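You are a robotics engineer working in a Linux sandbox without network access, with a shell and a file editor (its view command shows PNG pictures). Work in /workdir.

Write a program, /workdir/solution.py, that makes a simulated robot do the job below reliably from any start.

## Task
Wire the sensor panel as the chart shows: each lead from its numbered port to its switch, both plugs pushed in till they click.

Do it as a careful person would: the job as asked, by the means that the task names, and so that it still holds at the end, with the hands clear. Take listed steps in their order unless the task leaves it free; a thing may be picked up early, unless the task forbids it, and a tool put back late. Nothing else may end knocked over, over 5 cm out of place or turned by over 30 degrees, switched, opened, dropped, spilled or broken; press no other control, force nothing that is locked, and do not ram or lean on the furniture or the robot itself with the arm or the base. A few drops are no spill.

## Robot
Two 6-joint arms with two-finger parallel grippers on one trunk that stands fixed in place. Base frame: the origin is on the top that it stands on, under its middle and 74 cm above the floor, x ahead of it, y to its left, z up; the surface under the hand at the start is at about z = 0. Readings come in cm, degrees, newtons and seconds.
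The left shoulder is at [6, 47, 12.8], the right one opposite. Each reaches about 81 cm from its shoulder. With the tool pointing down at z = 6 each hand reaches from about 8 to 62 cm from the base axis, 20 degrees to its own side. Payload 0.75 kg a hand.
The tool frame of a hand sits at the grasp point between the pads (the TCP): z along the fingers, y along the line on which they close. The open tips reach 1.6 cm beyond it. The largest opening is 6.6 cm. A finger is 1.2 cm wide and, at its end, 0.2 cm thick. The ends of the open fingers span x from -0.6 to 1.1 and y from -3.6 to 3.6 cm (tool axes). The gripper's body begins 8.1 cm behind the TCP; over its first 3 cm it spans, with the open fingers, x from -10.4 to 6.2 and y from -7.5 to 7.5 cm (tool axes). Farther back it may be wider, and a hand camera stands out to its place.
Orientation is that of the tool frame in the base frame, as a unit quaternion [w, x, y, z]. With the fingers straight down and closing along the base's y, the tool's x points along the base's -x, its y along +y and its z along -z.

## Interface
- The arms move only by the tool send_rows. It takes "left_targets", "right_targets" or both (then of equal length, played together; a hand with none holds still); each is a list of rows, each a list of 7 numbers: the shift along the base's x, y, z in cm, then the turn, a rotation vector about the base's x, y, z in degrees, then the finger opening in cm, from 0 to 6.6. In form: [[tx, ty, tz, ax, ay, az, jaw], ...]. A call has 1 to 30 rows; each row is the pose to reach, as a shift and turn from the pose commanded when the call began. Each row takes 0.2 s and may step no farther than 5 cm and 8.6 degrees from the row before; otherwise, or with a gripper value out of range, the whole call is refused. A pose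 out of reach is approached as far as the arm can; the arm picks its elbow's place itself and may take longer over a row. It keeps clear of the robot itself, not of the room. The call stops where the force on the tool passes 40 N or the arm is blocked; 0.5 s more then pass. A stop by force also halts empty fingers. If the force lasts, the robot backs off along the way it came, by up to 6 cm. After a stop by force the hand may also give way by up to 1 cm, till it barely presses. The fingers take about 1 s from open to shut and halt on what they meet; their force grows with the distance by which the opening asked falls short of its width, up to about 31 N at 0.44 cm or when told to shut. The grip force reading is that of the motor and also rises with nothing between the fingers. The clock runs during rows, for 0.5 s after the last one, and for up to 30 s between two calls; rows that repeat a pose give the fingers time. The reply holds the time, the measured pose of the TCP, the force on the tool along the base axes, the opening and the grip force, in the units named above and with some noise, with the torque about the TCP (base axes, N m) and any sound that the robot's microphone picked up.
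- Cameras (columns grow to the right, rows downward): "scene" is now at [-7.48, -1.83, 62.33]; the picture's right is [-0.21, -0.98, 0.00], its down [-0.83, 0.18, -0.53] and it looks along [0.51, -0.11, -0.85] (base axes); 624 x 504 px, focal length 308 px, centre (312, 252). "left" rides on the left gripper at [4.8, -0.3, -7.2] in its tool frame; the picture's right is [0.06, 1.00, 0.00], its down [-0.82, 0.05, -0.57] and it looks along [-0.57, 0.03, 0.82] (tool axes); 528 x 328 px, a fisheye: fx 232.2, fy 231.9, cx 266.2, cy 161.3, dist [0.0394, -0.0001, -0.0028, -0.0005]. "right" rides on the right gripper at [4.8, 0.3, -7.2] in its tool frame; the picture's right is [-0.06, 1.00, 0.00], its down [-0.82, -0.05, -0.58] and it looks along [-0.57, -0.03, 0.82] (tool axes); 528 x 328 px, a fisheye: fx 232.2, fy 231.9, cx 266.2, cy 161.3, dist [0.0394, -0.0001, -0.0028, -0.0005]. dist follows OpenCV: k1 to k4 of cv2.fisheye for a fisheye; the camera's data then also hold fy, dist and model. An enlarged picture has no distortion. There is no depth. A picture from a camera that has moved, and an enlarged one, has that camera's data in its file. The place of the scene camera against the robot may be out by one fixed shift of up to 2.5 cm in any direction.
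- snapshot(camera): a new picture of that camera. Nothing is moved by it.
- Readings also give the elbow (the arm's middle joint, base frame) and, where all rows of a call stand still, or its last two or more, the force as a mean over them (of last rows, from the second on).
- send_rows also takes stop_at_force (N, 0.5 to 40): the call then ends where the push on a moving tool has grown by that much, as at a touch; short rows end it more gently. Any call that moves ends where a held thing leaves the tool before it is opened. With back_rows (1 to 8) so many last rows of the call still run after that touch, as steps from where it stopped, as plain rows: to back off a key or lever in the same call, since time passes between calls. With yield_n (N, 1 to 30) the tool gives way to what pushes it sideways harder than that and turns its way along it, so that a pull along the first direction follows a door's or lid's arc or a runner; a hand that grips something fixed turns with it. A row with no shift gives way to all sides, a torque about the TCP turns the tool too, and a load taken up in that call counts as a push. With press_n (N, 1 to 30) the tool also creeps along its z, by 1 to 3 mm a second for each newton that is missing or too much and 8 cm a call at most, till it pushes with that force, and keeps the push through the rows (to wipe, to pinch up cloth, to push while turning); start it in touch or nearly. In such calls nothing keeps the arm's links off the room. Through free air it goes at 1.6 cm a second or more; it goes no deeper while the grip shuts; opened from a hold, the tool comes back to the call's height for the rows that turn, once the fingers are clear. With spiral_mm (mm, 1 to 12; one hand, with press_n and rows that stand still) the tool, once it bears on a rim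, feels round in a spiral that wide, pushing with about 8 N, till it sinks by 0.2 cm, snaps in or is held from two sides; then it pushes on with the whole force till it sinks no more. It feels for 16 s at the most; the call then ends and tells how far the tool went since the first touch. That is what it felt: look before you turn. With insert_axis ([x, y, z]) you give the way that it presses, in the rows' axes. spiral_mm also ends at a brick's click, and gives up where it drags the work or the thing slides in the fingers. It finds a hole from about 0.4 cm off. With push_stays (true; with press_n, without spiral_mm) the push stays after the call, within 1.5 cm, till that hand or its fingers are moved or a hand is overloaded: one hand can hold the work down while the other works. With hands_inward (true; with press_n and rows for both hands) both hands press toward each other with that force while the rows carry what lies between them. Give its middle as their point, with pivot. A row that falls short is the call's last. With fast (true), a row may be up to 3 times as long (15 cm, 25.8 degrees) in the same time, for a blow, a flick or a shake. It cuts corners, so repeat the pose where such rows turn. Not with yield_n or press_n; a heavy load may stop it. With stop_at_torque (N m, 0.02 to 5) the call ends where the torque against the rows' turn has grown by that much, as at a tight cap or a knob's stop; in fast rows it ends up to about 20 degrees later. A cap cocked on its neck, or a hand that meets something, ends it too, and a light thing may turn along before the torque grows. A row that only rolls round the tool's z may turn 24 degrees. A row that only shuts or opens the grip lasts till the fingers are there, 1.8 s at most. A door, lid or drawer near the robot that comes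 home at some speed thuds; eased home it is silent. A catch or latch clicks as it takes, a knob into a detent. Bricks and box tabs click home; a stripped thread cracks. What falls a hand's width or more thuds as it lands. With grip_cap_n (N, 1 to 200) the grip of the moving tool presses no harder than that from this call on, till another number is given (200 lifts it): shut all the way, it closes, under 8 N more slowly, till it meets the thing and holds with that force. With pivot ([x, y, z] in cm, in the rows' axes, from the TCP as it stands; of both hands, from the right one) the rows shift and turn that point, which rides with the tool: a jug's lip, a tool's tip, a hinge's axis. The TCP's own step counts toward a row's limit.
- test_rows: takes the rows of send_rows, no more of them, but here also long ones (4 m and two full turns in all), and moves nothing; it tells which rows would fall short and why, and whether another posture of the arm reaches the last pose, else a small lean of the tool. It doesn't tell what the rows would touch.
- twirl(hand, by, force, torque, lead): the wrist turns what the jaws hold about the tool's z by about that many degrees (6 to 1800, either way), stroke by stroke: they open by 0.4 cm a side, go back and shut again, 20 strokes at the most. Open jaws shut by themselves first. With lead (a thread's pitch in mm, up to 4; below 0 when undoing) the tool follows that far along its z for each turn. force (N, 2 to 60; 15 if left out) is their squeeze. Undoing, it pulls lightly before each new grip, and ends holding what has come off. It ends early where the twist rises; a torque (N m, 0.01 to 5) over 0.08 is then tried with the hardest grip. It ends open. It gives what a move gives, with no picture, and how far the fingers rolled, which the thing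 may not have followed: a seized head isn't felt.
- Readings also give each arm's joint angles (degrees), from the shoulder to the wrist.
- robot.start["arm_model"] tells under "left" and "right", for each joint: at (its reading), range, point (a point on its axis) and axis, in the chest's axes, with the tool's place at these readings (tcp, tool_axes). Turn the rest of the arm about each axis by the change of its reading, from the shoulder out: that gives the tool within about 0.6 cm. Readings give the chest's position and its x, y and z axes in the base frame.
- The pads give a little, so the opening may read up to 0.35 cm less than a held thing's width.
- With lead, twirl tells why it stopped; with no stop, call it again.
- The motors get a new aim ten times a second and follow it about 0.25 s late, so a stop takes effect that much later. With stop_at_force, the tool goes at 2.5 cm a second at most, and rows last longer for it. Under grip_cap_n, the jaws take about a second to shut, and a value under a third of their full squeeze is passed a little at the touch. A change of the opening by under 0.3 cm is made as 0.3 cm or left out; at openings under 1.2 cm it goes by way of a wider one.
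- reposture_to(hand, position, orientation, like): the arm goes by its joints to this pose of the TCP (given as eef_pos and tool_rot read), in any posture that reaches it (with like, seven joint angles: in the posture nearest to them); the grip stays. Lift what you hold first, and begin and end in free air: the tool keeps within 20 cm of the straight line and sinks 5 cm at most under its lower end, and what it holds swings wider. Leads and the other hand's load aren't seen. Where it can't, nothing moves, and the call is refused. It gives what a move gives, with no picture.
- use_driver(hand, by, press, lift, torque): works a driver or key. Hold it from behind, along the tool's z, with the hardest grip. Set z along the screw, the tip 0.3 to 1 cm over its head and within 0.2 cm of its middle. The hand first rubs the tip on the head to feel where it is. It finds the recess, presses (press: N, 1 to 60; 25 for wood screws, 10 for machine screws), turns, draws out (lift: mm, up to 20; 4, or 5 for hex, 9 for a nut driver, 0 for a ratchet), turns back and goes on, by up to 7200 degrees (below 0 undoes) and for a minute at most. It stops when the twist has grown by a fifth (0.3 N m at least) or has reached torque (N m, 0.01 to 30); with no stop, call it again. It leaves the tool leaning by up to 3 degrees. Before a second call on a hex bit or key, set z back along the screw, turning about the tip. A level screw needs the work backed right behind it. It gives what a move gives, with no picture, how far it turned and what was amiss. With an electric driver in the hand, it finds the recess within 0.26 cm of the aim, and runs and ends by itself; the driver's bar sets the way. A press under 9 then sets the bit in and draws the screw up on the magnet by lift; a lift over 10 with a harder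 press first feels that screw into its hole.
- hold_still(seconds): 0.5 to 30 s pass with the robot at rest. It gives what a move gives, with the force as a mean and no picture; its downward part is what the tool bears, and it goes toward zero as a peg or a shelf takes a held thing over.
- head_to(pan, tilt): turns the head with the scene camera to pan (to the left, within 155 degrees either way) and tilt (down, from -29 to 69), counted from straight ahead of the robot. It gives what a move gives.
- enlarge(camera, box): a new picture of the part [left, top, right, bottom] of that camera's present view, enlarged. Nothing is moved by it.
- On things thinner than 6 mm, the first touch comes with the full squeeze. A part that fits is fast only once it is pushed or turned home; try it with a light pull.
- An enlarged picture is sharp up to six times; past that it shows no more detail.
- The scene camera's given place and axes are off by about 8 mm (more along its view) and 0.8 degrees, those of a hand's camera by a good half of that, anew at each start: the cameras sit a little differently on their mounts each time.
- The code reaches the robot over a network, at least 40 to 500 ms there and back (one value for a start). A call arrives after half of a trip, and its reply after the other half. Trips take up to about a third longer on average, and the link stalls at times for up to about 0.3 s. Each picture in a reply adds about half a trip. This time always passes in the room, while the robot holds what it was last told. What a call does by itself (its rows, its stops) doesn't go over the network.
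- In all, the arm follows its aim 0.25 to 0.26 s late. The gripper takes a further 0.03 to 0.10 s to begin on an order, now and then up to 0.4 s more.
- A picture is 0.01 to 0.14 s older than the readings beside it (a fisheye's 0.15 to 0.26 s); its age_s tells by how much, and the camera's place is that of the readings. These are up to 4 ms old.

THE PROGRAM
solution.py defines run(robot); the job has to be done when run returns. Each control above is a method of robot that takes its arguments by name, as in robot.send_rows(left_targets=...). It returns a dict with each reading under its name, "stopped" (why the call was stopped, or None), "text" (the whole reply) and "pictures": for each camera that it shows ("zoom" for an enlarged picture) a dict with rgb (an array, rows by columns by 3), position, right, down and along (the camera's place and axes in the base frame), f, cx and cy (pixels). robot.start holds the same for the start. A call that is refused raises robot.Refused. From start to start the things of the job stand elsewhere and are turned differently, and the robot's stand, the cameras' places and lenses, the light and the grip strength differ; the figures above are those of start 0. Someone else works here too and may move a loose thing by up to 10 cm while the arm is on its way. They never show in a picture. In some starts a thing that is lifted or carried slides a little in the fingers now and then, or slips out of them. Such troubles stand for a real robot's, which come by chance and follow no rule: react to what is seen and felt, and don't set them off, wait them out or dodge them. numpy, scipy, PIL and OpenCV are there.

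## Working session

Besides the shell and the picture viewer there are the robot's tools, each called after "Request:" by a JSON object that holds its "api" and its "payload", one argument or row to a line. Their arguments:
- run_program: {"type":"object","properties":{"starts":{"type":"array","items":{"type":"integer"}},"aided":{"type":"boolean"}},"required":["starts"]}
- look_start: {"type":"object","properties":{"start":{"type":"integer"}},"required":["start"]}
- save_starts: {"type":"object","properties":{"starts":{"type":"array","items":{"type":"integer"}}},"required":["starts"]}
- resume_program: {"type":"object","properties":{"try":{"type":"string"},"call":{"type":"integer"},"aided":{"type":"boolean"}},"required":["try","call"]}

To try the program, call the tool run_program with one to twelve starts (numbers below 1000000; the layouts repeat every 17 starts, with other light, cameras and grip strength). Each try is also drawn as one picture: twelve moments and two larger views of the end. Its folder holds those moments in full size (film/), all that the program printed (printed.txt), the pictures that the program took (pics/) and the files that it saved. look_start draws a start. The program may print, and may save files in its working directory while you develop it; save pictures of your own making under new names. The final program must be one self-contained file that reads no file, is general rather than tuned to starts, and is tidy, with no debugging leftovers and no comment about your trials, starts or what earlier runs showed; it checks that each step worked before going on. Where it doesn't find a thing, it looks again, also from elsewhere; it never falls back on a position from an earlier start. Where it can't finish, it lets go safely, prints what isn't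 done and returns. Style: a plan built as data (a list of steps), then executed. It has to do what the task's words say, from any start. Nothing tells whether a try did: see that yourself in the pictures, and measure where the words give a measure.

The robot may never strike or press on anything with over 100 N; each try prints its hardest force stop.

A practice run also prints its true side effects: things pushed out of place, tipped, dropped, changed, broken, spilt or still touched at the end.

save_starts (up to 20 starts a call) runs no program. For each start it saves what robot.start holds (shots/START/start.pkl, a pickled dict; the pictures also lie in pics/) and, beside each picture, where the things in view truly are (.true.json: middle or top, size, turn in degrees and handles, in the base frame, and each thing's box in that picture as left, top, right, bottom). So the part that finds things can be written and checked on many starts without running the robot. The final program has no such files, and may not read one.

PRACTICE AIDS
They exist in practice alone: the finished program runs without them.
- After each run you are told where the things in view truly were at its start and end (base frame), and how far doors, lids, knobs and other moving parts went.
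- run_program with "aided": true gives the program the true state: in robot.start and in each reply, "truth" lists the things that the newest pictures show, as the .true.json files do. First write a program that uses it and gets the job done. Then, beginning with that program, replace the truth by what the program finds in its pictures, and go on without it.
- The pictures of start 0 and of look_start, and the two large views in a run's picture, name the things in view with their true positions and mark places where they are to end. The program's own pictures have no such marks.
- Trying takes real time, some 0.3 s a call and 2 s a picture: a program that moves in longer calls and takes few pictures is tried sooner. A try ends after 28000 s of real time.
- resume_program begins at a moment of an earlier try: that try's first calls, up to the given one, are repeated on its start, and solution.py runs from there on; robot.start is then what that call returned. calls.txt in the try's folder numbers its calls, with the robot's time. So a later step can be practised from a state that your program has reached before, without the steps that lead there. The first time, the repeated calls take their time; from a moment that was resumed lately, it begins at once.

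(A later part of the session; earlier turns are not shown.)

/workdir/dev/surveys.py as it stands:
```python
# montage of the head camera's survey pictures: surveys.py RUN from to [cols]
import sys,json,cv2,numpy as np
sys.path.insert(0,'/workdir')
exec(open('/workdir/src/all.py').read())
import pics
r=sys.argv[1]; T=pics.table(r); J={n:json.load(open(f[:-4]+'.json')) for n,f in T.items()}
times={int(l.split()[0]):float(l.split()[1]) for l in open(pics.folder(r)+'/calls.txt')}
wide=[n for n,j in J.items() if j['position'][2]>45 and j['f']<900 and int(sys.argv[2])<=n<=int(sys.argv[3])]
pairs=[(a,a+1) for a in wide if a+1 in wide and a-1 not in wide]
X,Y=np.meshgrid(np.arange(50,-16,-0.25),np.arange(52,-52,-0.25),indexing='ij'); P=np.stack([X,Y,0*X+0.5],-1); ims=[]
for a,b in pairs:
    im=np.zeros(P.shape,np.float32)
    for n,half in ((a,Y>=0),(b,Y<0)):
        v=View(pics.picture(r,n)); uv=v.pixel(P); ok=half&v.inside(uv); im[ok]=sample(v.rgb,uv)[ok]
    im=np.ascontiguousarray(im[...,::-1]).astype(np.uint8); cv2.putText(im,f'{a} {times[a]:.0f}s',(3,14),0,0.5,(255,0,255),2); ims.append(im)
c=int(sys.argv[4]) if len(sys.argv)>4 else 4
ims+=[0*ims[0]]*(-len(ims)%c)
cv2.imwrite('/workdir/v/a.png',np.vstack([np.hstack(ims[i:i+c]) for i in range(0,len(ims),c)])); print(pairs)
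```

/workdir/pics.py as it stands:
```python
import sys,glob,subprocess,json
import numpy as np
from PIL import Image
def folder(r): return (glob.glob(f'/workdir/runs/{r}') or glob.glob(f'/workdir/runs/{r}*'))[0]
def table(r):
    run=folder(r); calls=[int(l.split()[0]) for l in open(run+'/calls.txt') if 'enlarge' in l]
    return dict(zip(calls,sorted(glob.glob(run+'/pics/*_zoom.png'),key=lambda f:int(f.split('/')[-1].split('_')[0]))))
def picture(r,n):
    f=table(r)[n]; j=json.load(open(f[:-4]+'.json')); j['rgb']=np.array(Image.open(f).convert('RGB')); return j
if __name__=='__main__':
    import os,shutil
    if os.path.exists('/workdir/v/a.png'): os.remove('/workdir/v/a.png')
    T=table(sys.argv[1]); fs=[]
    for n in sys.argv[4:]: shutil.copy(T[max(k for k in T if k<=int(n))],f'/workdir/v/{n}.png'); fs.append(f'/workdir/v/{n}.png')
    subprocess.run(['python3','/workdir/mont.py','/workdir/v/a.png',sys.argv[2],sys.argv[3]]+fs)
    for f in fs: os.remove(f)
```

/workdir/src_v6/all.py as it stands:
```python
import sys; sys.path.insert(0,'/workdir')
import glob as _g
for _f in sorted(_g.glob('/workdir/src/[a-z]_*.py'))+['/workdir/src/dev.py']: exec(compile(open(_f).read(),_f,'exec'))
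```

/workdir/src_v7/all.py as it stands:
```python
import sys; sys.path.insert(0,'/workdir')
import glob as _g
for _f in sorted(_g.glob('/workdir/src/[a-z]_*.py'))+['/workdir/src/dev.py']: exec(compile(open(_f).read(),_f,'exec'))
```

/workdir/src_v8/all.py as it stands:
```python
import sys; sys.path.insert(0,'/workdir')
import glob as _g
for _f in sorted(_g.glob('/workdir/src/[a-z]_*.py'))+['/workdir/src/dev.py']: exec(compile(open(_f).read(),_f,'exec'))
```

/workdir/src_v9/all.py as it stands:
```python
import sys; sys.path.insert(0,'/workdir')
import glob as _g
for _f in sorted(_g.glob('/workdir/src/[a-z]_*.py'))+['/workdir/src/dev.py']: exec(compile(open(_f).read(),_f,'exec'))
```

View /workdir/runs/057_start2020/film.png

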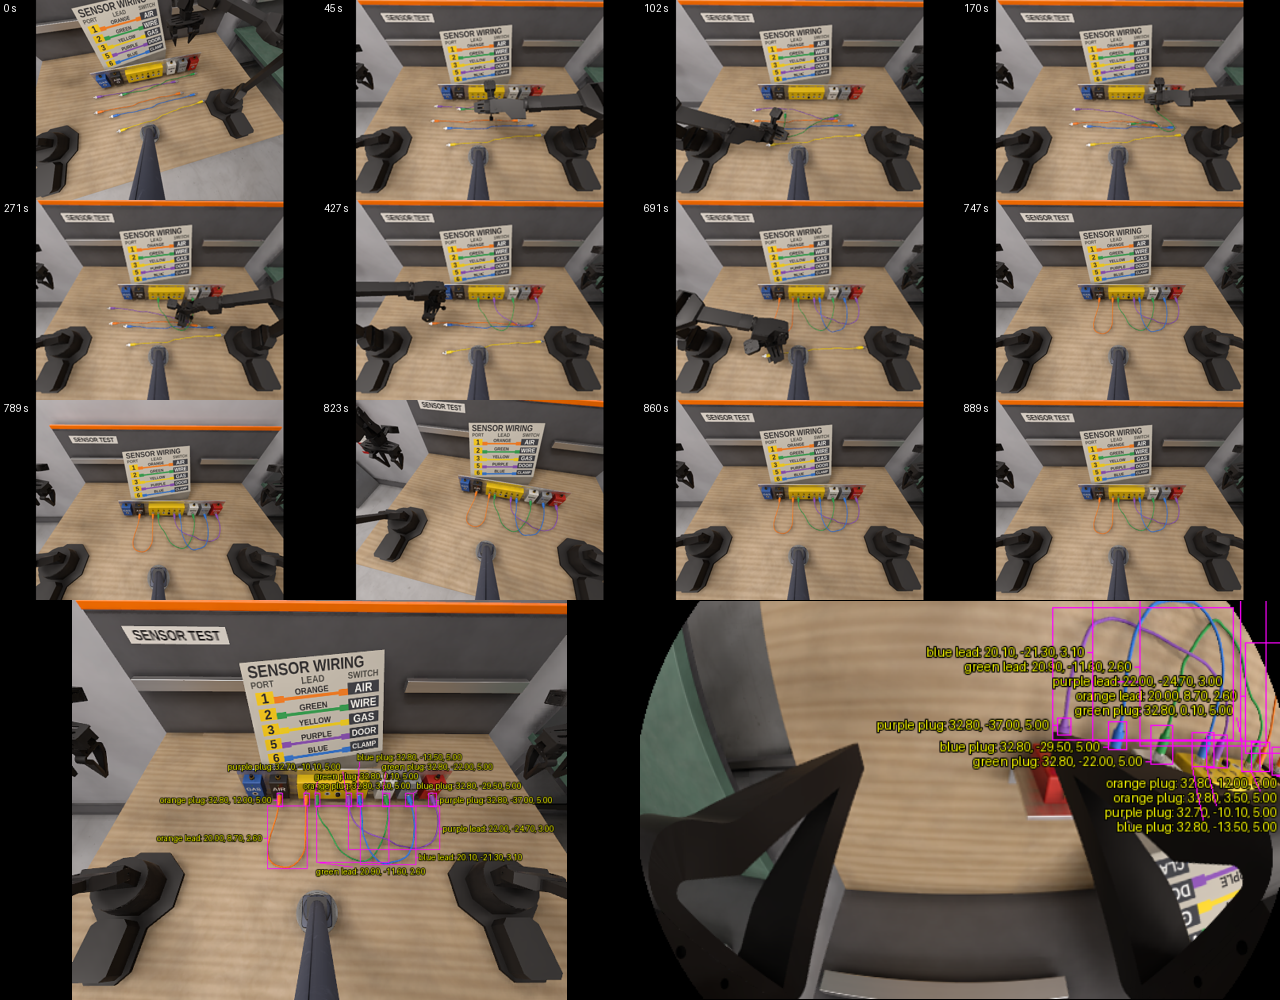

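```bash
cd /workdir && cat src/f_job.py | sed -n 1,360p
```

```text
# ---------------------------------------------------------------- the job

class Job:
    """What is known of the bench, and the actions that the plan is made of."""

    def __init__(self, robot):
        self.robot = robot
        self.hands = [Hand(robot, side) for side in SHOULDERS]
        self.scene = self.panel = None
        self.gaze = self.first_gaze = None
        self.scene_shift, self.scene_gains = np.zeros(3), View(robot.start["pictures"]["scene"]).gains()
        self.wiring, self.loose, self.cords, self.first_outs = {}, {}, {}, {}
        self.lead, self.turns, self.tugs = None, Counter(), Counter()
        self.tried, self.laid, self.unseated = [], [], set()

    # ------------------------------------------------------------ moving about

    def way(self, hand, p, R):
        return route(hand.side, hand.joints, inverse(hand.side, p, R), self.panel)

    def travel(self, hand, p, R, jaw=None):
        hand.follow(self.way(hand, p, R), jaw)

    def can_reach(self, grasp):
        """Whether the arm gets over a plug and down to it without meeting the robot's body."""
        hand, (p, R) = grasp.hand, grasp.pose(grasp.plug)
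        down = [inverse(hand.side, place, R)
                for place in (lifted(self.panel, p, p[2] + 6.3), approach(self.panel, p, R, 2.8), p)]
        try:
            return hand.can_follow(self.way(hand, lifted(self.panel, p, TRAVEL_HEIGHT), R) + down)
        except (Trouble, self.robot.Refused):
            return False

    def rise(self, hand):
        if hand.p[2] < TRAVEL_HEIGHT - 2:
            hand.glide(lifted(self.panel, hand.p, TRAVEL_HEIGHT), hand.R, 2)

    def climb(self, hand):
        """Go as high as the arm easily can, so that other leads slip off before the hand goes sideways."""
        self.rise(hand)
        for height in (26, 19):
            up = np.array([min(hand.p[0], 24), hand.p[1], height])
            q = inverse(hand.side, up, hand.R)
            if hand.p[2] < height - 2 and leeway(q) > 0 and hand.can_follow([q]):
                hand.glide(up, hand.R, 2)

    def sidestep(self, hand):
        """Get a hand away from a part of the robot's body that keeps it from rising."""
        def free(*places):
            return hand.can_follow([inverse(hand.side, p, hand.R) for p in places])

        if not free(hand.p + 3 * UP):
            for p in sorted(hand.p + 4 * level(np.arange(0, 360, 45)) + UP, key=length, reverse=True):
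                if self.panel.clearance(gripper_points(p, hand.R, hand.jaw)) > 0.5 and free(p, p + 3 * UP):
                    return hand.glide(p, hand.R)

    def park(self):
        """Both hands open and out at the sides, where they hide nothing."""
        for hand in sorted(self.hands, key=lambda hand: hand.p[2]):
            home = np.array([24 if self.panel else 30, np.sign(SHOULDERS[hand.side][1]) * 49, 27])
            if hand.flipped:
                self.rise(hand)
                hand.unflip(home, tool(0, 0))
            if length(hand.p - home) > 4 or hand.width < WIDE - 0.5:
                self.rise(hand)
                self.travel(hand, home, tool(0, 0), WIDE)

    def set_down(self, hand):
        """Lower what is in the hand to the top, clear of the panel, and draw the fingers out along their own line."""
        hand.relax()
        if hand.p[2] > 3:
            spot = hand.p - np.clip(13 - self.panel.gap(hand.p), 0, None) * self.panel.normal
            if hand.p[2] > TRAVEL_HEIGHT + 3:
                self.travel(hand, np.r_[spot[:2], TRAVEL_HEIGHT], tool(heading_of(spot - SHOULDERS[hand.side]), LEAN / 2))
            else:
                hand.glide(spot, hand.R)
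            hand.glide(np.r_[hand.p[:2], 2.6], hand.R)
            hand.set_jaw(2.6)
            hand.glide(hand.p - 7 * hand.R[:, 2], hand.R)

    def let_go(self, attempt):
        """After trouble: set down what is in the hand, or at last just open it, and get clear."""
        for hand in self.hands if self.panel else ():
            if attempt:
                self.sidestep(hand)
            if hand.jaw < 1 and hand.width > 0.25 and attempt < 2:
                self.set_down(hand)
            if hand.jaw < 1:
                hand.set_jaw(2.6)
            if attempt < 2:
                self.climb(hand)
        self.park()

    # ------------------------------------------------------------ looking

    def zoom(self, low, high):
        """An enlarged picture from the head of a box in the room."""
        uv = self.scene.pixel(box_corners(low, high) - self.scene_shift)
        box = np.clip([uv.min(0), uv.max(0)], 0, self.scene.size).ravel()
        reply = self.robot.enlarge(camera="scene", box=[int(b) for b in box])
        return View(reply["pictures"]["zoom"], self.scene_shift, self.scene_gains)

    def turn_head(self, gaze):
        """Look at the bench in one of a few ways."""
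        if gaze != self.gaze:
            pan, tilt = [(0, 56), (0, 49), (12, 58), (-12, 58), (0, 63)][gaze % 5]
            self.robot.head_to(pan=pan, tilt=tilt)
            self.scene = View(self.robot.snapshot(camera="scene")["pictures"]["scene"], gains=self.scene_gains)
            self.gaze = gaze

    def calibrate(self, attempt):
        """Find where each hand's camera really sits, by the open fingers in its picture with the bare top behind them."""
        for hand in self.hands:
            shifts, side = [], np.sign(SHOULDERS[hand.side][1])
            for x, y, heading in ((20, 24, 0), (22, 30, -35), (22, 35, 0)):
                self.travel(hand, np.array([x, side * y, TRAVEL_HEIGHT + attempt]),
                            tool(side * (heading - 5 * attempt), 0), WIDE)
                shift, score = hand.find_fingers()
                if score > 0.45 - 0.03 * attempt:
                    shifts.append(shift)
            agreeing = [shift for shift in shifts if sum(length(shift - other) < 0.25 for other in shifts) > 1]
            if not agreeing:
                raise Trouble(f"the {hand.side} fingers can't be made out")
            hand.camera_shift = np.median(agreeing, 0)
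            self.park()
        return True

    def read_panel(self, attempt):
        """Find the sockets, and read from the chart which two belong to each lead."""
        self.first_gaze = attempt
        self.turn_head(attempt)
        yellow = cv2.morphologyEx(self.scene.mask("yellow").astype(np.uint8), cv2.MORPH_OPEN, np.ones((3, 3)))
        count, _, sizes, centres = cv2.connectedComponentsWithStats(yellow)
        if count < 2:
            raise Trouble("the panel's hub isn't in view")
        hub = self.scene.hit(centres[1 + np.argmax(sizes[1:, cv2.CC_STAT_AREA])], 7 * UP)
        found, normal = find_sockets([self.zoom(hub + [-8, a, -4], hub + [6, b, 5]) for a, b in ((-4, 30), (-36, 2))], hub)
        labels = [socket_label(view, centre, normal) for centre, view in found]
        rows = read_chart(self.zoom(hub + [10, -30, -7], hub + [22, 30, 29]), hub + [18, 0, 12])
        if len(rows) != sum(not port for port, _ in labels) and attempt < 5:
            raise Trouble("the chart's rows and the panel's switches differ in number")
        colours, ports, switches = zip(*rows)
        ports = match_labels(ports, {k: form for k, (port, form) in enumerate(labels) if port})
        switches = match_labels(switches, {k: form for k, (port, form) in enumerate(labels) if not port})
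        self.wiring = {colour: (switch, port) for colour, port, switch in zip(colours, ports, switches)}
        self.panel, self.lead = Panel(np.array([centre for centre, _ in found]), normal, labels), colours[0]
        note("wiring", self.wiring, self.panel.sockets[0], heading_of(normal))
        return True

    def measure_panel(self, attempt):
        """Correct the head camera's place by what the hands' cameras see of the panel."""
        sockets, normal, shifts = self.panel.sockets, self.panel.normal, {}
        ports = sockets[[port for port, _ in self.panel.labels]]
        for hand in self.hands:
            between = sorted((ports[1:] + ports[:-1]) / 2, key=lambda p: abs(p[1] - 0.12 * SHOULDERS[hand.side][1]))
            middle, R = between[attempt % len(between)], tool(heading_of(normal), LEAN)
            self.travel(hand, lifted(self.panel, middle - 12 * normal, TRAVEL_HEIGHT + 2), R)
            hand.glide(hand.p - 4 * UP, R)
            view = hand.look(middle + box_corners([0, -11, -2], [0, 11, 2]))
            offsets = [centre - sockets[k]
                       for centre, _, k in sockets_in(view, middle, normal, self.panel.labels) if k is not None]
            if offsets and length(np.median(offsets, 0)) < 7:
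                shifts[hand] = np.median(offsets, 0)
            self.park()
        if len(shifts) < (2 if attempt < 4 else 1):
            raise Trouble("the hands don't see the hub's ports")
        shift = np.mean(list(shifts.values()), 0) * [1, 1, 0]
        note("scene shift", shift, list(shifts.values()))
        self.scene_shift, self.panel.sockets = self.scene_shift + shift, sockets + shift
        for hand, own in shifts.items():
            hand.panel_shift = own - shift
        return True

    def survey(self, attempt=0):
        """Find all loose plugs and where the leads lie, and see that the plugged ones are still in."""
        self.park()
        self.turn_head(self.first_gaze + attempt)
        panel = self.panel
        front = panel.sockets[:, 0].max()
        views = [self.zoom([-7, a, 0], [front + 4, b, 6]) for a, b in ((-5, 54), (-54, 5))]
        self.check_seating(measure=not attempt)
        seated = np.reshape([panel.seated(socket).at(GRIP) for socket in panel.plugged], (-1, 3))
        for colour in self.wiring:
            found, points = [], []
            for view in views:
                taken = view.hit(view.pixel(seated), RADIUS * UP)

                def on_top(p):
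                    off_mast = np.hypot(np.maximum(p[:, 0], 0), p[:, 1]) > 4.8
                    return off_mast & (panel.gap(p) > -9) & ~panel.hides(view.position, p)

                found += lying_plugs(view, colour, lambda p: on_top(p) & (cdist(p, taken).min(1, initial=9) > 1.7))
                points.append(cord_points(view, colour, on_top))
            self.cords[colour] = np.unique(np.vstack(points), axis=0)
            ends = []
            for plug in sorted(found, key=lambda plug: -plug.score):
                if plug.score > 0.7 and all(length(plug.at(GRIP) - end.at(GRIP)) > 2 for end in ends):
                    ends.append(plug)
            self.loose[colour] = ends[:sum(k not in panel.plugged for k in self.wiring[colour])]
        note("survey", {c[0]: [(*np.round(p.at(GRIP)[:2]).astype(int).tolist(), round(heading_of(p.axis)), round(p.score, 2)) for p in e] for c, e in self.loose.items() if e})
        return True

    def check_seating(self, measure):
        """Look closely whether a plug has come out, or stands out farther than the others or than it did at first."""
        panel, view, outs = self.panel, None, {}
        for socket, colour in sorted(panel.plugged.items()):
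            home = panel.seated(socket)
            if view is None or not view.inside(view.pixel(home.at(np.array([-4, 1.5]))), 30).all():
                view = self.zoom(home.origin - [6, 17, 1], home.origin + [4, 2.5, 1])
            if vacant(view, colour, home):
                print(f"The {panel.plugged.pop(socket)} plug has come out of its socket.")
                self.unseated.discard(socket)
            elif measure:
                seen = fit_plug(view, colour, home)
                out = (home.origin - view.hit(view.pixel(seen.origin), home.origin)) @ home.axis
                outs[socket] = out if seen.score > 0.4 else TIP
        if measure:
            changes = {socket: out - self.first_outs.setdefault(socket, out) for socket, out in outs.items()}
            usual, drift = np.median([0, *outs.values()]), np.median([0, *changes.values()])
            self.unseated = {socket for socket, out in outs.items()
                             if out - usual > (0.08 if changes[socket] - drift > 0.12 else 0.2)}
            note("  seat", " ".join(f"{k}:{outs[k]:.2f}({changes[k]:.2f})" for k in outs), self.unseated)

    def ends(self, colour, socket):
        """The end of a lead that goes into this socket, and its other end; a hidden one has no score."""
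        panel, cord = self.panel, self.cords[colour]
        other = sum(self.wiring[colour]) - socket
        ends = list(self.loose[colour])
        if other in panel.plugged:
            ends.append(panel.seated(other))
        if not ends or not len(cord):
            raise Trouble(f"no {colour} plug is in view")
        if len(ends) == 1:
            arc = np.nan_to_num(trace(cord, ends[0].at(GRIP)), posinf=0)
            last, before = (cord[np.argsort(np.abs(arc - arc.max() + k))[:8]].mean(0) for k in (0, 3))
            ends.insert(0, lying(last, heading_of(last - before)))
        if other not in panel.plugged:
            ends.sort(key=lambda end: end.origin[1] * (socket - other))
        return ends

    def other_leads(self, colour, fixed=False):
        """Points of the other leads, or only of those that are plugged in."""
        others = set(self.panel.plugged.values() if fixed else self.cords) - {colour}
        return np.vstack([np.zeros((0, 2))] + [self.cords[other] for other in others])

    def failures(self, grasp):
        """What speaks against a grasp because the same hand has just tried about there in vain."""
        return 6 * sum(hand is grasp.hand and length(place - grasp.plug.at(GRIP)) < 3 for hand, place in self.tried)

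    def look_at_held(self, hand, colour, held, also=()):
        """The held plug's pose in the hand, and the view that shows it."""
        if hand.width < 1:
            raise Trouble(f"the {colour} plug has slipped out")
        guess = hand.in_room(held)
        view = hand.look([guess.at(-3.6), guess.at(TIP + 0.3), *also])
        held = hand.in_hand(fit_plug(view, colour, guess, held=True))
        note("   held", held.origin, held.axis, round(held.score, 2), "w", hand.width)
        return held, view

    # ------------------------------------------------------------ handling

    def hover(self, grasp):
        """Bring the open hand over a plug; gives the view from there."""
        hand, plug = grasp.hand, grasp.plug
        p, R = grasp.pose(plug)
        self.tried.append((hand, plug.at(GRIP)))
        self.travel(hand, lifted(self.panel, p, max(TRAVEL_HEIGHT, p[2] + 7)), R, WIDE)
        hand.glide(lifted(self.panel, p, p[2] + 6.3), R)
        hand.learn_sag()
        return hand.look(plug.at(GRIP) + box_corners([-4.5, -4.5, 0], [4.5, 4.5, 0]))

    def find_plug(self, hand, view, colour, plug):
        """A plug seen from over it; one in a socket is also sought by its edges alone, as the box may have its colour."""
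        found = lying_plugs(view, colour, lambda points: np.linalg.norm(points - plug.at(GRIP), axis=1) < 4.5, plug.origin[2])
        fits = [fit_plug(view, colour, best) for best in found[:1] if best.score > 0.5]
        for s, aside in product((0, -0.7), np.arange(-1.2, 1.3, 0.4)) if plug.origin[2] > 3 else ():
            fit = fit_plug(view, colour, Plug(plug.at(s) + hand.panel_shift + aside * self.panel.left, plug.axis))
            fits += [fit] * (fit.score > 0.55)
        if not fits:
            raise Trouble(f"the {colour} plug isn't where it was")
        return max(fits, key=lambda fit: fit.score)

    def pick(self, colour, grasp, wary=False):
        """Lift a plug from the top or out of a socket; gives its pose in the hand. If wary, a crossed one is left."""
        def possible(other):
            p, R = other.pose(seen)
            q = inverse(hand.side, p, R)
            return leeway(q) > 0 and grasp_room(panel, p - shift, R, other.opening()) > 0.3 and hand.can_follow([q])

        def check_uncrossed():
            if wary and crossed(view, colour, seen, -BODY - CONE):
                self.tried += [(other, plug.at(GRIP)) for other in self.hands]
                raise Trouble(f"another lead lies across the {colour} plug")

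        hand, plug, panel = grasp.hand, grasp.plug, self.panel
        note("pick", colour, hand.side, grasp.skew, grasp.lean, grasp.roll, round(grasp.cost, 1), "gap", round(panel.gap(plug.at(GRIP)), 1))
        view = self.hover(grasp)
        seen = self.find_plug(hand, view, colour, plug)
        shift = (seen.at(GRIP) - plug.at(GRIP)) * [1, 1, 0]
        note("   seen", seen.origin, round(heading_of(seen.axis)), round(pitch_of(seen.axis)), 1.0, round(seen.score, 2), "shift", shift)
        if length(shift) > 4 or level(heading_of(seen.axis)) @ plug.axis < 0.9:
            raise Trouble(f"the {colour} plug has moved")
        check_uncrossed()
        if not possible(grasp):
            alike = (other for other in grasps(panel, hand, seen, shift) if abs(other.skew - grasp.skew) < 35)
            grasp = next(filter(possible, islice(alike, 10)), None)
            if grasp is None:
                raise Trouble(f"the {colour} plug is out of reach")
            note("   regrasp", grasp.skew, grasp.lean, grasp.roll)
        p, R = grasp.pose(seen)
        hand.prepare(p, R, p - approach(panel, p, R, 1))
        hand.place(approach(panel, p - shift, R, 2.8) + shift, R, max(grasp.opening(), 4.0), share=1)
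        view = hand.look([seen.at(s) + side * across(seen.axis)[0] for s in (-4.5, 2.5) for side in (-2, 2)])
        seen = fit_plug(view, colour, seen)
        note("   seen", seen.origin, round(heading_of(seen.axis)), round(pitch_of(seen.axis)), round(seen.score, 2))
        if seen.score < 0.3:
            raise Trouble(f"the {colour} plug isn't where it was")
        check_uncrossed()
        along, opening = best_hold(view, colour, seen, grasp)
        p, R = grasp.pose(seen, along)
        hand.place(approach(panel, p, R, 1.8), R, opening)
        for deeper in (0, 0.6):
            hand.glide(p - deeper * UP, R, 0.5)
            note("   down", hand.p - p, "z", hand.p[2])
            hand.set_jaw(0)
            note("   shut", hand.width, hand.p - p)
            if 1 < hand.width < 1.45:
                break
            empty = hand.width < 0.2
            hand.set_jaw(min(max(opening, hand.width + 1.2), WIDE))
            if deeper or not empty:
                raise Trouble(f"the fingers didn't close on the {colour} plug alone")
        drawn_out = np.r_[hand.p[:2], max(hand.p[2], p[2] + 0.4)] - 3.5 * level(heading_of(seen.axis))
        tip_caught = covered(view, colour, seen, 0, TIP + 2) > 0.25 > covered(view, colour, seen, -6, -BODY)
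        if tip_caught and pose_cost(panel, hand.side, drawn_out, hand.R, 2.0, shift) < np.inf:
            note("   draw out")
            hand.glide(drawn_out, hand.R, 1)
        if panel.gap(hand.p) < 7:
            hand.glide(lifted(panel, hand.p, max(hand.p[2], 2.6)), hand.R, 1)
        self.rise(hand)
        hand.learn_sag()
        held, view = self.look_at_held(hand, colour, usual_hold(grasp, along))
        if held.score < 0.4:
            held = usual_hold(grasp, along)
        if crossed(view, colour, hand.in_room(held), -BODY if held.score else -BODY - CONE):
            raise Trouble(f"another lead came up with the {colour} plug")
        self.tried, self.tugs[colour] = [], 0
        return held

    def lift_out(self, hand, p, R):
        """Lift the whole lead clear of the others, then lay it over them on the way down to a pose."""
        shoulder = SHOULDERS[hand.side]
        self.climb(hand)
        spot = np.array([max(18, self.panel.sockets[:, 0].mean() - 18), p[1] - 30 * np.sign(shoulder[1]), 0])
        span = spot - shoulder * [1, 1, 0]
        top = shoulder * [1, 1, 0] + np.clip(length(span), 38, 57) * unit(span) + HANG_HEIGHT * UP
        turned = tool(heading_of(span), 86)
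        hand.sweep(self.way(hand, top, turned))
        spin = turn_vector(R @ turned.T)
        hand.sweep([inverse(hand.side, top + (p - top) * [np.sin(a), np.sin(a), 1 - np.cos(a)],
```

```bash
cd /workdir && cat src/f_job.py | sed -n 360,720p
```

```text
        hand.sweep([inverse(hand.side, top + (p - top) * [np.sin(a), np.sin(a), 1 - np.cos(a)],
                            turn(spin * a * 2 / np.pi) @ turned)
                    for a in np.linspace(0, np.pi / 2, 21)[1:]])

    def lay_down(self, hand, colour, held, near, far_end, taker):
        """Lay the held plug on a free spot near a given pose, where the taker can grasp it squarely."""
        panel, litter = self.panel, self.other_leads(colour)
        spots = []
        for gap, y, heading in product(range(11, 28, 2), range(-39, 40, 3), range(-135, 136, 15)):
            middle = np.array([panel.sockets[:, 0].mean() - gap, y, RADIUS])
            span = (middle - far_end.at(-4)) * [1, 1, 0]
            if length(span) < LEAD_SPAN - 3 and middle[0] > 11:
                bend, twist = wrap(heading - heading_of(span)), wrap(heading - heading_of(near.axis))
                cost = length(middle - near.at(GRIP)) / 8 + (twist / 90) ** 2 + (bend / 90) ** 2
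                spots.append((cost + 3 * sum(length(middle - place) < 7 for place in self.laid), middle, heading))

        def work_out(middle, heading):
            spot = lying(middle, heading)
            pose = pose_for(held, spot)
            roll = abs(inverse(hand.side, *pose)[5] - hand.joints[5])  # A long one would wind the cord round the hand.
            cost = pose_cost(panel, hand.side, *pose, 3.0) + max(roll - 160, 0) / 5
            if cost < np.inf:
                cost += crowding(litter, spot) + square_cost(panel, taker, spot)
            if cost < np.inf:
                cost += grasp_cost(panel, taker, Plug(spot.at(SPRING), spot.axis)) / 3
            return cost, pose

        cost, pose = cheapest(spots, work_out)
        if cost == np.inf:
            raise Trouble(f"no place to lay the {colour} plug")
        p, R = pose
        p[2] = max(p[2], 1.6)
        self.laid.append(p)
        note("lay", p, round(heading_of(R @ held.axis)))
        self.travel(hand, lifted(panel, p, TRAVEL_HEIGHT), R)
        hand.glide(p + 2 * UP, R)
        hand.learn_sag()
        hand.glide(p + 0.3 * UP, R, 0.6)
        hand.set_jaw(2.8)
        self.climb(hand)

    def tug_goal(self, colour, stuck, far_end, place, slack, grasp):
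        """Cost and pose of the best place to draw a grasped piece of cord to, so that the stuck end comes to lie free."""
        def work_out(goal, turned, comes):
            cost = pose_cost(panel, hand.side, goal, turned, 3.0)
            if cost == np.inf or abs(inverse(hand.side, goal, turned)[5] - inverse(hand.side, p, R)[5]) > 120:
                return np.inf, None
            return cost + min(grasp_cost(panel, taker, comes) for taker in self.hands), (goal, turned)

        hand, panel, start, end = grasp.hand, self.panel, grasp.plug.at(GRIP), stuck.at(GRIP)
        litter, fixed = self.other_leads(colour), self.other_leads(colour, fixed=True)
        (p, R), ways = grasp.pose(grasp.plug), []
        for x, y in product(range(9, 38, 2), range(-41, 42, 2)):
            middle = np.array([x, y, RADIUS])
            drawn = length(end - middle) - place
            if (4 < drawn < 24 and length(middle - far_end) < slack
                    and panel.gap(middle) > 7 and not in_the_way(fixed, start, middle)):
                comes = lying(end - drawn * unit(end - middle), heading_of(end - middle))
                turned = about(2, wrap(heading_of(end - middle) - heading_of(end - start))) @ R
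                cost = ((drawn - 11) / 6) ** 2 + crowding(litter, comes) + 0.3 * max(10 - panel.gap(comes.origin), 0)
                bent = max(length(end - far_end) - length(comes.origin - far_end), 0)
                if bent < 4 or far_end[0] > 12:  # A bent lead springs straight, and could push its far end off the bench.
                    cost += bent / 4 + 1.5 * in_the_way(litter, start, middle)
                    ways.append((cost, p + middle - start + UP, turned, comes))
        return cheapest(ways, work_out)

    def plan_tug(self, colour, ends):
        """The grasp of a cord and the pose to draw it to that best free one of its ends, rather the first; or None."""
        def work_out(grasp, *details):
            cost, pose = self.tug_goal(colour, *details, grasp) if self.can_reach(grasp) else (np.inf, None)
            return cost, (grasp, pose)

        cord, litter, ways = self.cords[colour], self.other_leads(colour), []
        for extra, (stuck, other) in ((0, ends), (2, ends[::-1])):
            arc, back = trace(cord, stuck.at(GRIP)), trace(cord, other.at(GRIP))
            for place in range(5, 31, 2) if stuck.origin[2] < 3 else ():
                piece = cord_at(cord, arc, place)
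                rest = (back[np.abs(arc - place) < 0.8] + 2).min(initial=LEAD_SPAN - place)
                slack = np.inf if other.origin[2] < 3 else rest
                for heading, hand in product((0, 180), self.hands) if piece and slack > HANGING else ():
                    turned = lying(piece.at(GRIP), heading_of(piece.axis) + heading)
                    for grasp in islice(grasps(self.panel, hand, turned, radius=CORD), 1):
                        cost = extra + abs(place - 7) / 4 + cramp(hand.side, *grasp.pose(turned)) / 2
                        cost += crowding(litter, turned) + grasp.cost + self.failures(grasp)
                        ways.append((cost, grasp, stuck, other.at(GRIP), place, slack))
        return cheapest(sorted(ways, key=lambda way: way[0])[:20], work_out)[1]

    def tug(self, colour, grasp, pose):
        """Take a piece of cord and draw it along the top to a pose."""
        hand, piece, panel = grasp.hand, grasp.plug, self.panel
        note("tug", colour, piece.at(GRIP), round(heading_of(piece.axis)), hand.side, grasp.skew, grasp.lean, grasp.roll, "gap", round(panel.gap(piece.at(GRIP)), 1), "to", pose[0])
        goal, turned = pose
        piece = find_cord(self.hover(grasp), colour, piece, 4.5)
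        shift = piece.origin - grasp.plug.origin
        p, R = grasp.pose(piece)
        hand.prepare(p, R, -UP)
        hand.place(approach(panel, p - shift, R, 2.8) + shift, R, max(grasp.opening(), 4.0), share=1)
        view = hand.look(piece.at(GRIP) + box_corners([-3, -3, 0], [3, 3, 0]))
        piece = find_cord(view, colour, piece, 2)
        p, R = grasp.pose(piece)
        note("   cord", shift, piece.origin - grasp.plug.origin)
        hand.place(approach(panel, p, R, 1.8), R, best_hold(view, colour, piece, grasp)[1])
        hand.touch_down(approach(panel, p, R, 0.8), R)
        hand.set_jaw(0)
        note("   shut", hand.width, hand.p - p)
        if hand.width < 0.2:
            raise Trouble(f"the fingers missed the {colour} cord")
        if panel.gap(hand.p) < 7:
            hand.glide(lifted(panel, hand.p, hand.p[2] + 0.6), R, 1)
        hand.glide(hand.p + 0.4 * (goal - hand.p) + 0.6 * UP, R)
        hand.glide(goal, turned, 1)
        hand.set_jaw(2.4)
        self.climb(hand)

    def find_socket(self, hand, colour, held, socket, roll):
        """Look along the held plug for the socket, told by its label or else by its place."""
        panel, normal = self.panel, self.panel.normal
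        centre = panel.sockets[socket] + hand.panel_shift
        spacing = np.sort(np.linalg.norm(panel.sockets - panel.sockets[socket], axis=1))[1]
        for aside in (0, -1.2, 1.2, -2.2, 2.2):
            p, R = pose_for(held, Plug(centre - (TIP + 4) * normal - 0.9 * UP + aside * panel.left, normal), roll)
            hand.prepare(p, R, normal)
            hand.place(p, R, share=1)
            held, view = self.look_at_held(hand, colour, held, [centre + 4.3 * UP])
            if held.score < 0.45 and not well_held(held):
                raise Trouble(f"the {colour} plug has turned in the fingers")
            for seen, facing, label in sockets_in(view, centre, normal, panel.labels):
                near = np.all(np.abs((seen - centre) @ np.c_[normal, panel.left, UP]) < [3, 0.45 * spacing, 2])
                if label == socket or (label is None and near):
                    return held, seen, facing
                if label is not None:
                    centre = seen + panel.sockets[socket] - panel.sockets[label]
        raise Trouble("the socket isn't where it was expected")

    def line_up(self, hand, colour, held, centre, facing, roll):
        """Bring the pin close before the hole; gives the pose at which it would touch."""
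        R, doubts = pose_for(held, Plug(centre, facing), roll)[1], 0
        for step, (gap, drop) in enumerate([(2.2, 0.7), (0.9, 0), (0.4, 0), (0.3, 0), (0.3, 0), (0.3, 0)]):
            hand.place(centre - gap * facing - drop * UP - R @ held.at(TIP), R)
            seen, view = self.look_at_held(hand, colour, held, [centre + 2 * UP])
            if drop:
                holes = view.hit(view.pixel(find_holes(view, centre)), centre, facing)
                *ring, score = fit_ring(view, min(holes, key=lambda hole: length(hole - centre), default=centre), facing, 2)
            else:
                *ring, score = fit_ring(view, centre, facing, 0.01, (0, 181))
            if min(seen.score, score) < 0.35:
                note("   ring doubt", round(score, 2))
                doubts += 1
                if doubts > 1:
                    raise Trouble("the pin or the socket can't be seen well")
                continue
            held, (centre, facing) = seen, ring
            if drop:
                R = pose_for(held, Plug(centre, facing), roll)[1]
            miss = centre - hand.in_room(held).at(TIP)
            aside = miss - (miss @ facing) * facing
            touch = hand.p + aside + (miss @ facing) * self.panel.normal
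            note("   ring", centre, round(heading_of(facing), 1), round(pitch_of(facing), 1), round(score, 2), "miss", round(miss @ facing, 2), aside)
            if step >= 2 and length(aside) < 0.03 + 0.02 * step:
                break
        return held, centre, touch, R

    def push_home(self, hand, held, touch, R):
        """Push straight in with a growing force; tells whether the plug clicked home."""
        normal, clicks = self.panel.normal, hand.clicks
        hand.glide(touch, R, 0.15)
        offset, steer = hand.sag + hand.way * BAND / 2, np.zeros(6)
        for force in range(2, 25, 2):
            depth = (hand.p - touch) @ normal
            if hand.clicks > clicks or (force > 8 and depth < 0.15):
                break
            line = inverse(hand.side, touch + depth * normal, R)
            steer -= 0.3 * (hand.joints - line)
            load = joint_torques(hand.side, line, held.at(GRIP), force * normal) / STIFFNESS
            aim = inverse(hand.side, touch + (depth + 0.2) * normal, R) + offset + load + steer
            try:
                hand.play([(hand.aim + aim) / 2, aim, aim])
            except Trouble:
                break
            note("   push", force, hand.p - touch, turn_vector(hand.R @ R.T), hand.clicks > clicks)
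        hand.relax()
        return hand.clicks > clicks

    def insert(self, hand, colour, held, socket, roll, whole):
        """Carry a held plug to its socket and push it home; whole tells that its lead is to be lifted out first."""
        panel = self.panel
        note("insert", colour, socket, hand.side, roll)
        centre = panel.sockets[socket] + hand.panel_shift
        p, R = pose_for(held, Plug(centre - (TIP + 5) * panel.normal, panel.normal), roll)
        (self.lift_out if whole else self.travel)(hand, lifted(panel, p, TRAVEL_HEIGHT), R)
        hand.glide(p, R)
        hand.learn_sag()
        held, centre, facing = self.find_socket(hand, colour, held, socket, roll)
        for _ in range(3):
            held, centre, touch, R = self.line_up(hand, colour, held, centre, facing, roll)
            if self.push_home(hand, held, touch, R):
                panel.plugged[socket], self.laid = colour, []
                self.first_outs.pop(socket, None)
                hand.set_jaw(2.1)
                hand.glide(hand.p - 3 * hand.R[:, 2], hand.R, 1)
                self.rise(hand)
                return
            hand.glide(touch - 2 * panel.normal, R, 0.5)
            held = self.look_at_held(hand, colour, held)[0]
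        raise Trouble(f"the {colour} plug didn't click in")

    # ------------------------------------------------------------ the step for one plug

    def entry(self, hand, sockets, held=None):
        """Cost, roll and socket of this hand's best way into one of these sockets, rather into the first."""
        ways = [(*best_entry(self.panel, hand, socket, held), socket) for socket in sockets]
        return min((cost + DETOUR / 2 * rank, roll, socket) for rank, (cost, roll, socket) in enumerate(ways))

    def choose_grasp(self, colour, ends, sockets):
        """The best grasp of one of these ends, or None; a hand that can't go on to a socket counts as a detour."""
        def cost(grasp):
            return grasp.cost + (detours[grasp.hand] if abs(grasp.lean - LEAN) < 10 else DETOUR)

        detours = {hand: min(self.entry(hand, sockets)[0], DETOUR) for hand in self.hands}
        choices = [grasp for hand, end in product(self.hands, ends) for grasp in islice(grasps(self.panel, hand, end), 8)]
        litter, fixed = self.other_leads(colour), self.other_leads(colour, fixed=True)
        for grasp in choices:
            buried = len(sockets) > 1 and in_the_way(fixed, grasp.plug.at(-2), grasp.plug.at(-9))
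            grasp.cost += min(crowding(litter, grasp.plug) + 7 * buried, 9) + self.failures(grasp)
        return next(filter(self.can_reach, sorted(choices, key=cost)[:12]), None)

    def reseat(self, colour, socket, whole):
        """Draw a plug out of its socket and push it in anew; whole tells that its lead is to be lifted out between."""
        panel = self.panel
        del panel.plugged[socket]
        try:
            grasp = self.choose_grasp(colour, [panel.seated(socket)], [socket])
            if not grasp:
                raise Trouble(f"the {colour} plug can't be taken in its socket")
            held = self.pick(colour, grasp)
        except Trouble:
            panel.plugged[socket] = colour
            raise
        self.unseated.discard(socket)
        self.insert(grasp.hand, colour, held, socket, best_entry(panel, grasp.hand, socket, held)[1], whole)

    def choose_lead(self, attempt):
        """Next is a loose lead that could be brushed off the bench's rear edge, or else the one nearest to the panel."""
        def rank(colour):
            cord, loose = self.cords[colour], colour not in self.panel.plugged.values()
            rear = np.percentile(cord[:, 0], 3) if loose and len(cord) else REAR
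            gaps = [self.panel.gap(end.origin) for end in self.loose[colour]]
            return self.turns[colour], min(rear, REAR), np.mean(gaps or 0)

        self.survey(attempt)
        note("ranks", {c[0]: np.round(rank(c), 1).tolist() for c, _ in self.open_sockets()})
        self.lead = min((colour for colour, _ in self.open_sockets()), key=rank, default=self.lead)
        self.turns[self.lead] += 1
        return True

    def plug_in(self, attempt, which):
        """Bring one end of the chosen lead into its socket, or else to a better place to start from."""
        panel, colour, socket = self.panel, self.lead, self.wiring[self.lead][which]
        note("== plug", colour, socket)
        self.survey(attempt // 3)
        if socket in self.unseated:
            print(f"The {colour} plug isn't home in its socket.")
            self.reseat(colour, socket, whole=False)
        if socket in panel.plugged:
            return True
        plug, other = self.ends(colour, socket)
        sockets = [socket] + [k for k in self.wiring[colour] if k != socket and k not in panel.plugged]
        behind_mast = len(sockets) == 1 and in_the_way(np.zeros((1, 2)), plug.at(GRIP), other.origin, 6.5)
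        grasp = self.choose_grasp(colour, [end for end in (plug, other) if end.score and not behind_mast], sockets)
        if grasp and grasp.plug is other:
            plug, other = other, plug
        if not grasp or grasp.cost > FAIR + 5 * self.tugs[colour]:
            self.tugs[colour] += 1
            tug = self.plan_tug(colour, (plug, other))
            if tug:
                self.tug(colour, *tug)
                return False
        if not grasp:
            if attempt > 3 and len(sockets) == 1:
                self.reseat(colour, self.wiring[colour][1 - which], whole=True)
                return False
            raise Trouble(f"the {colour} lead can't be taken where it lies")
        hand, taker = grasp.hand, min(self.hands, key=lambda hand: self.entry(hand, sockets))
        held = self.pick(colour, grasp, wary=self.tugs[colour] < 2)
        cost, roll, target = self.entry(hand, sockets, held)
        if held.score and hand.width < 1.45 and cost < DETOUR and well_held(held):
            self.insert(hand, colour, held, target, roll, whole=len(sockets) > 1)
        else:
            self.lay_down(hand, colour, held, plug, other, taker)
        return socket in panel.plugged

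    def open_sockets(self):
        return [(colour, socket) for colour, pair in self.wiring.items() for socket in pair
                if socket not in self.panel.plugged or socket in self.unseated]


# ---------------------------------------------------------------- the plan

SWITCH, PORT = 0, 1
FIRST_STEPS = [(Job.calibrate,), (Job.read_panel,), (Job.measure_panel,)]
LEAD_STEPS = [(Job.choose_lead,), (Job.plug_in, SWITCH), (Job.plug_in, PORT)]


def wiring_steps(job):
    """The steps for each lead that isn't done yet, and at last a check."""
    return LEAD_STEPS * len({colour for colour, _ in job.open_sockets()}) + [(Job.survey,)]


def execute(job, plan, attempts=8):
    """Do each step till it reports that it is done; gives the steps that never did."""
    failed = []
    for step in plan:
        action, *arguments = step
        for attempt in range(attempts):
            note("==", action.__name__, *arguments, attempt)
            try:
                if action(job, attempt, *arguments):
                    break
            except (Trouble, ValueError, job.robot.Refused) as trouble:
                print(f"{action.__name__}: {trouble}")
                note("!!", trouble)
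                recover(job)
        else:
            failed.append(step)
    return failed


def recover(job):
    for attempt in range(4):
        try:
            return job.let_go(attempt)
        except (Trouble, job.robot.Refused) as trouble:
            print(f"let_go: {trouble}")
            note("!!", trouble)


def run(robot):
    job = Job(robot)
    for step in FIRST_STEPS:
        if execute(job, [step]):
            print(f"Nothing is wired: {step[0].__name__} failed.")
            return
    for _ in range(3):
        if job.open_sockets():
            execute(job, wiring_steps(job))
    recover(job)
    for colour, socket in job.open_sockets():
        print(f"Not done: the {colour} lead isn't in socket {socket + 1} from the left.")
    if not job.open_sockets():
        print("All leads are plugged in as the chart shows.")
```

```bash
cd /workdir && awk '$2>655 && $2<750' runs/057_start2020/calls.txt | tr '\n' ';'; echo; python3 dev/surveys.py 057_start2020 0 560 5; cp v/a.png v/b.png
```

```text
453 656.1 s send_rows;454 657.4 s send_rows;455 658.7 s send_rows;456 660.0 s send_rows;457 661.3 s send_rows;458 662.7 s send_rows;459 664.2 s send_rows;460 665.8 s send_rows;461 667.3 s send_rows;462 668.8 s send_rows;463 672.8 s send_rows;464 673.0 s enlarge;465 673.3 s enlarge;466 673.7 s enlarge;467 674.4 s enlarge;468 675.2 s enlarge;469 676.0 s enlarge;470 676.3 s enlarge;471 676.6 s enlarge;472 677.4 s enlarge;473 678.1 s enlarge;474 679.0 s test_rows;475 684.2 s send_rows;476 689.3 s send_rows;477 690.8 s send_rows;478 691.0 s enlarge;479 691.5 s test_rows;480 693.8 s send_rows;481 694.0 s enlarge;482 696.1 s send_rows;483 697.8 s send_rows;484 699.2 s send_rows;485 701.1 s send_rows;486 701.3 s enlarge;487 701.7 s test_rows;488 704.0 s send_rows;489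 705.7 s send_rows;490 711.5 s send_rows;491 713.8 s send_rows;492 714.9 s send_rows;493 716.8 s send_rows;494 717.0 s test_rows;495 719.5 s send_rows;496 725.1 s send_rows;497 725.3 s enlarge;498 725.6 s enlarge;499 725.9 s enlarge;500 726.7 s enlarge;501 727.6 s enlarge;502 728.4 s enlarge;503 728.7 s enlarge;504 729.0 s enlarge;505 729.8 s enlarge;506 730.5 s enlarge;507 732.3 s head_to;508 732.5 s snapshot;509 732.8 s enlarge;510 733.1 s enlarge;511 733.4 s enlarge;512 734.0 s enlarge;513 734.5 s enlarge;514 735.1 s enlarge;515 735.4 s enlarge;516 735.8 s enlarge;517 736.3 s enlarge;518 736.8 s enlarge;519 737.5 s enlarge;520 737.8 s enlarge;521 738.1 s enlarge;522 738.6 s enlarge;523 739.2 s enlarge;524 741.0 s head_to;525 741.2 s snapshot;526 741.5 s enlarge;527 741.8 s enlarge;528 742.2 s enlarge;529 742.7 s enlarge;530 743.1 s enlarge;531 743.8 s enlarge;532 744.1 s enlarge;533 744.4 s enlarge;534 744.9 s enlarge;535 745.4 s enlarge;536 747.2 s head_to;537 747.4 s snapshot;538 747.7 s enlarge;539 748.0 s enlarge;540 748.4 s enlarge;541 749.1 s enlarge;542 749.8 s enlarge;
[(31, 32), (77, 78), (122, 123), (160, 161), (164, 165), (199, 200), (246, 247), (285, 286), (289, 290), (293, 294), (336, 337), (377, 378), (382, 383), (424, 425), (464, 465), (469, 470), (497, 498), (502, 503), (509, 510), (514, 515), (519, 520), (526, 527), (531, 532), (538, 539), (543, 544), (548, 549), (555, 556)]
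```

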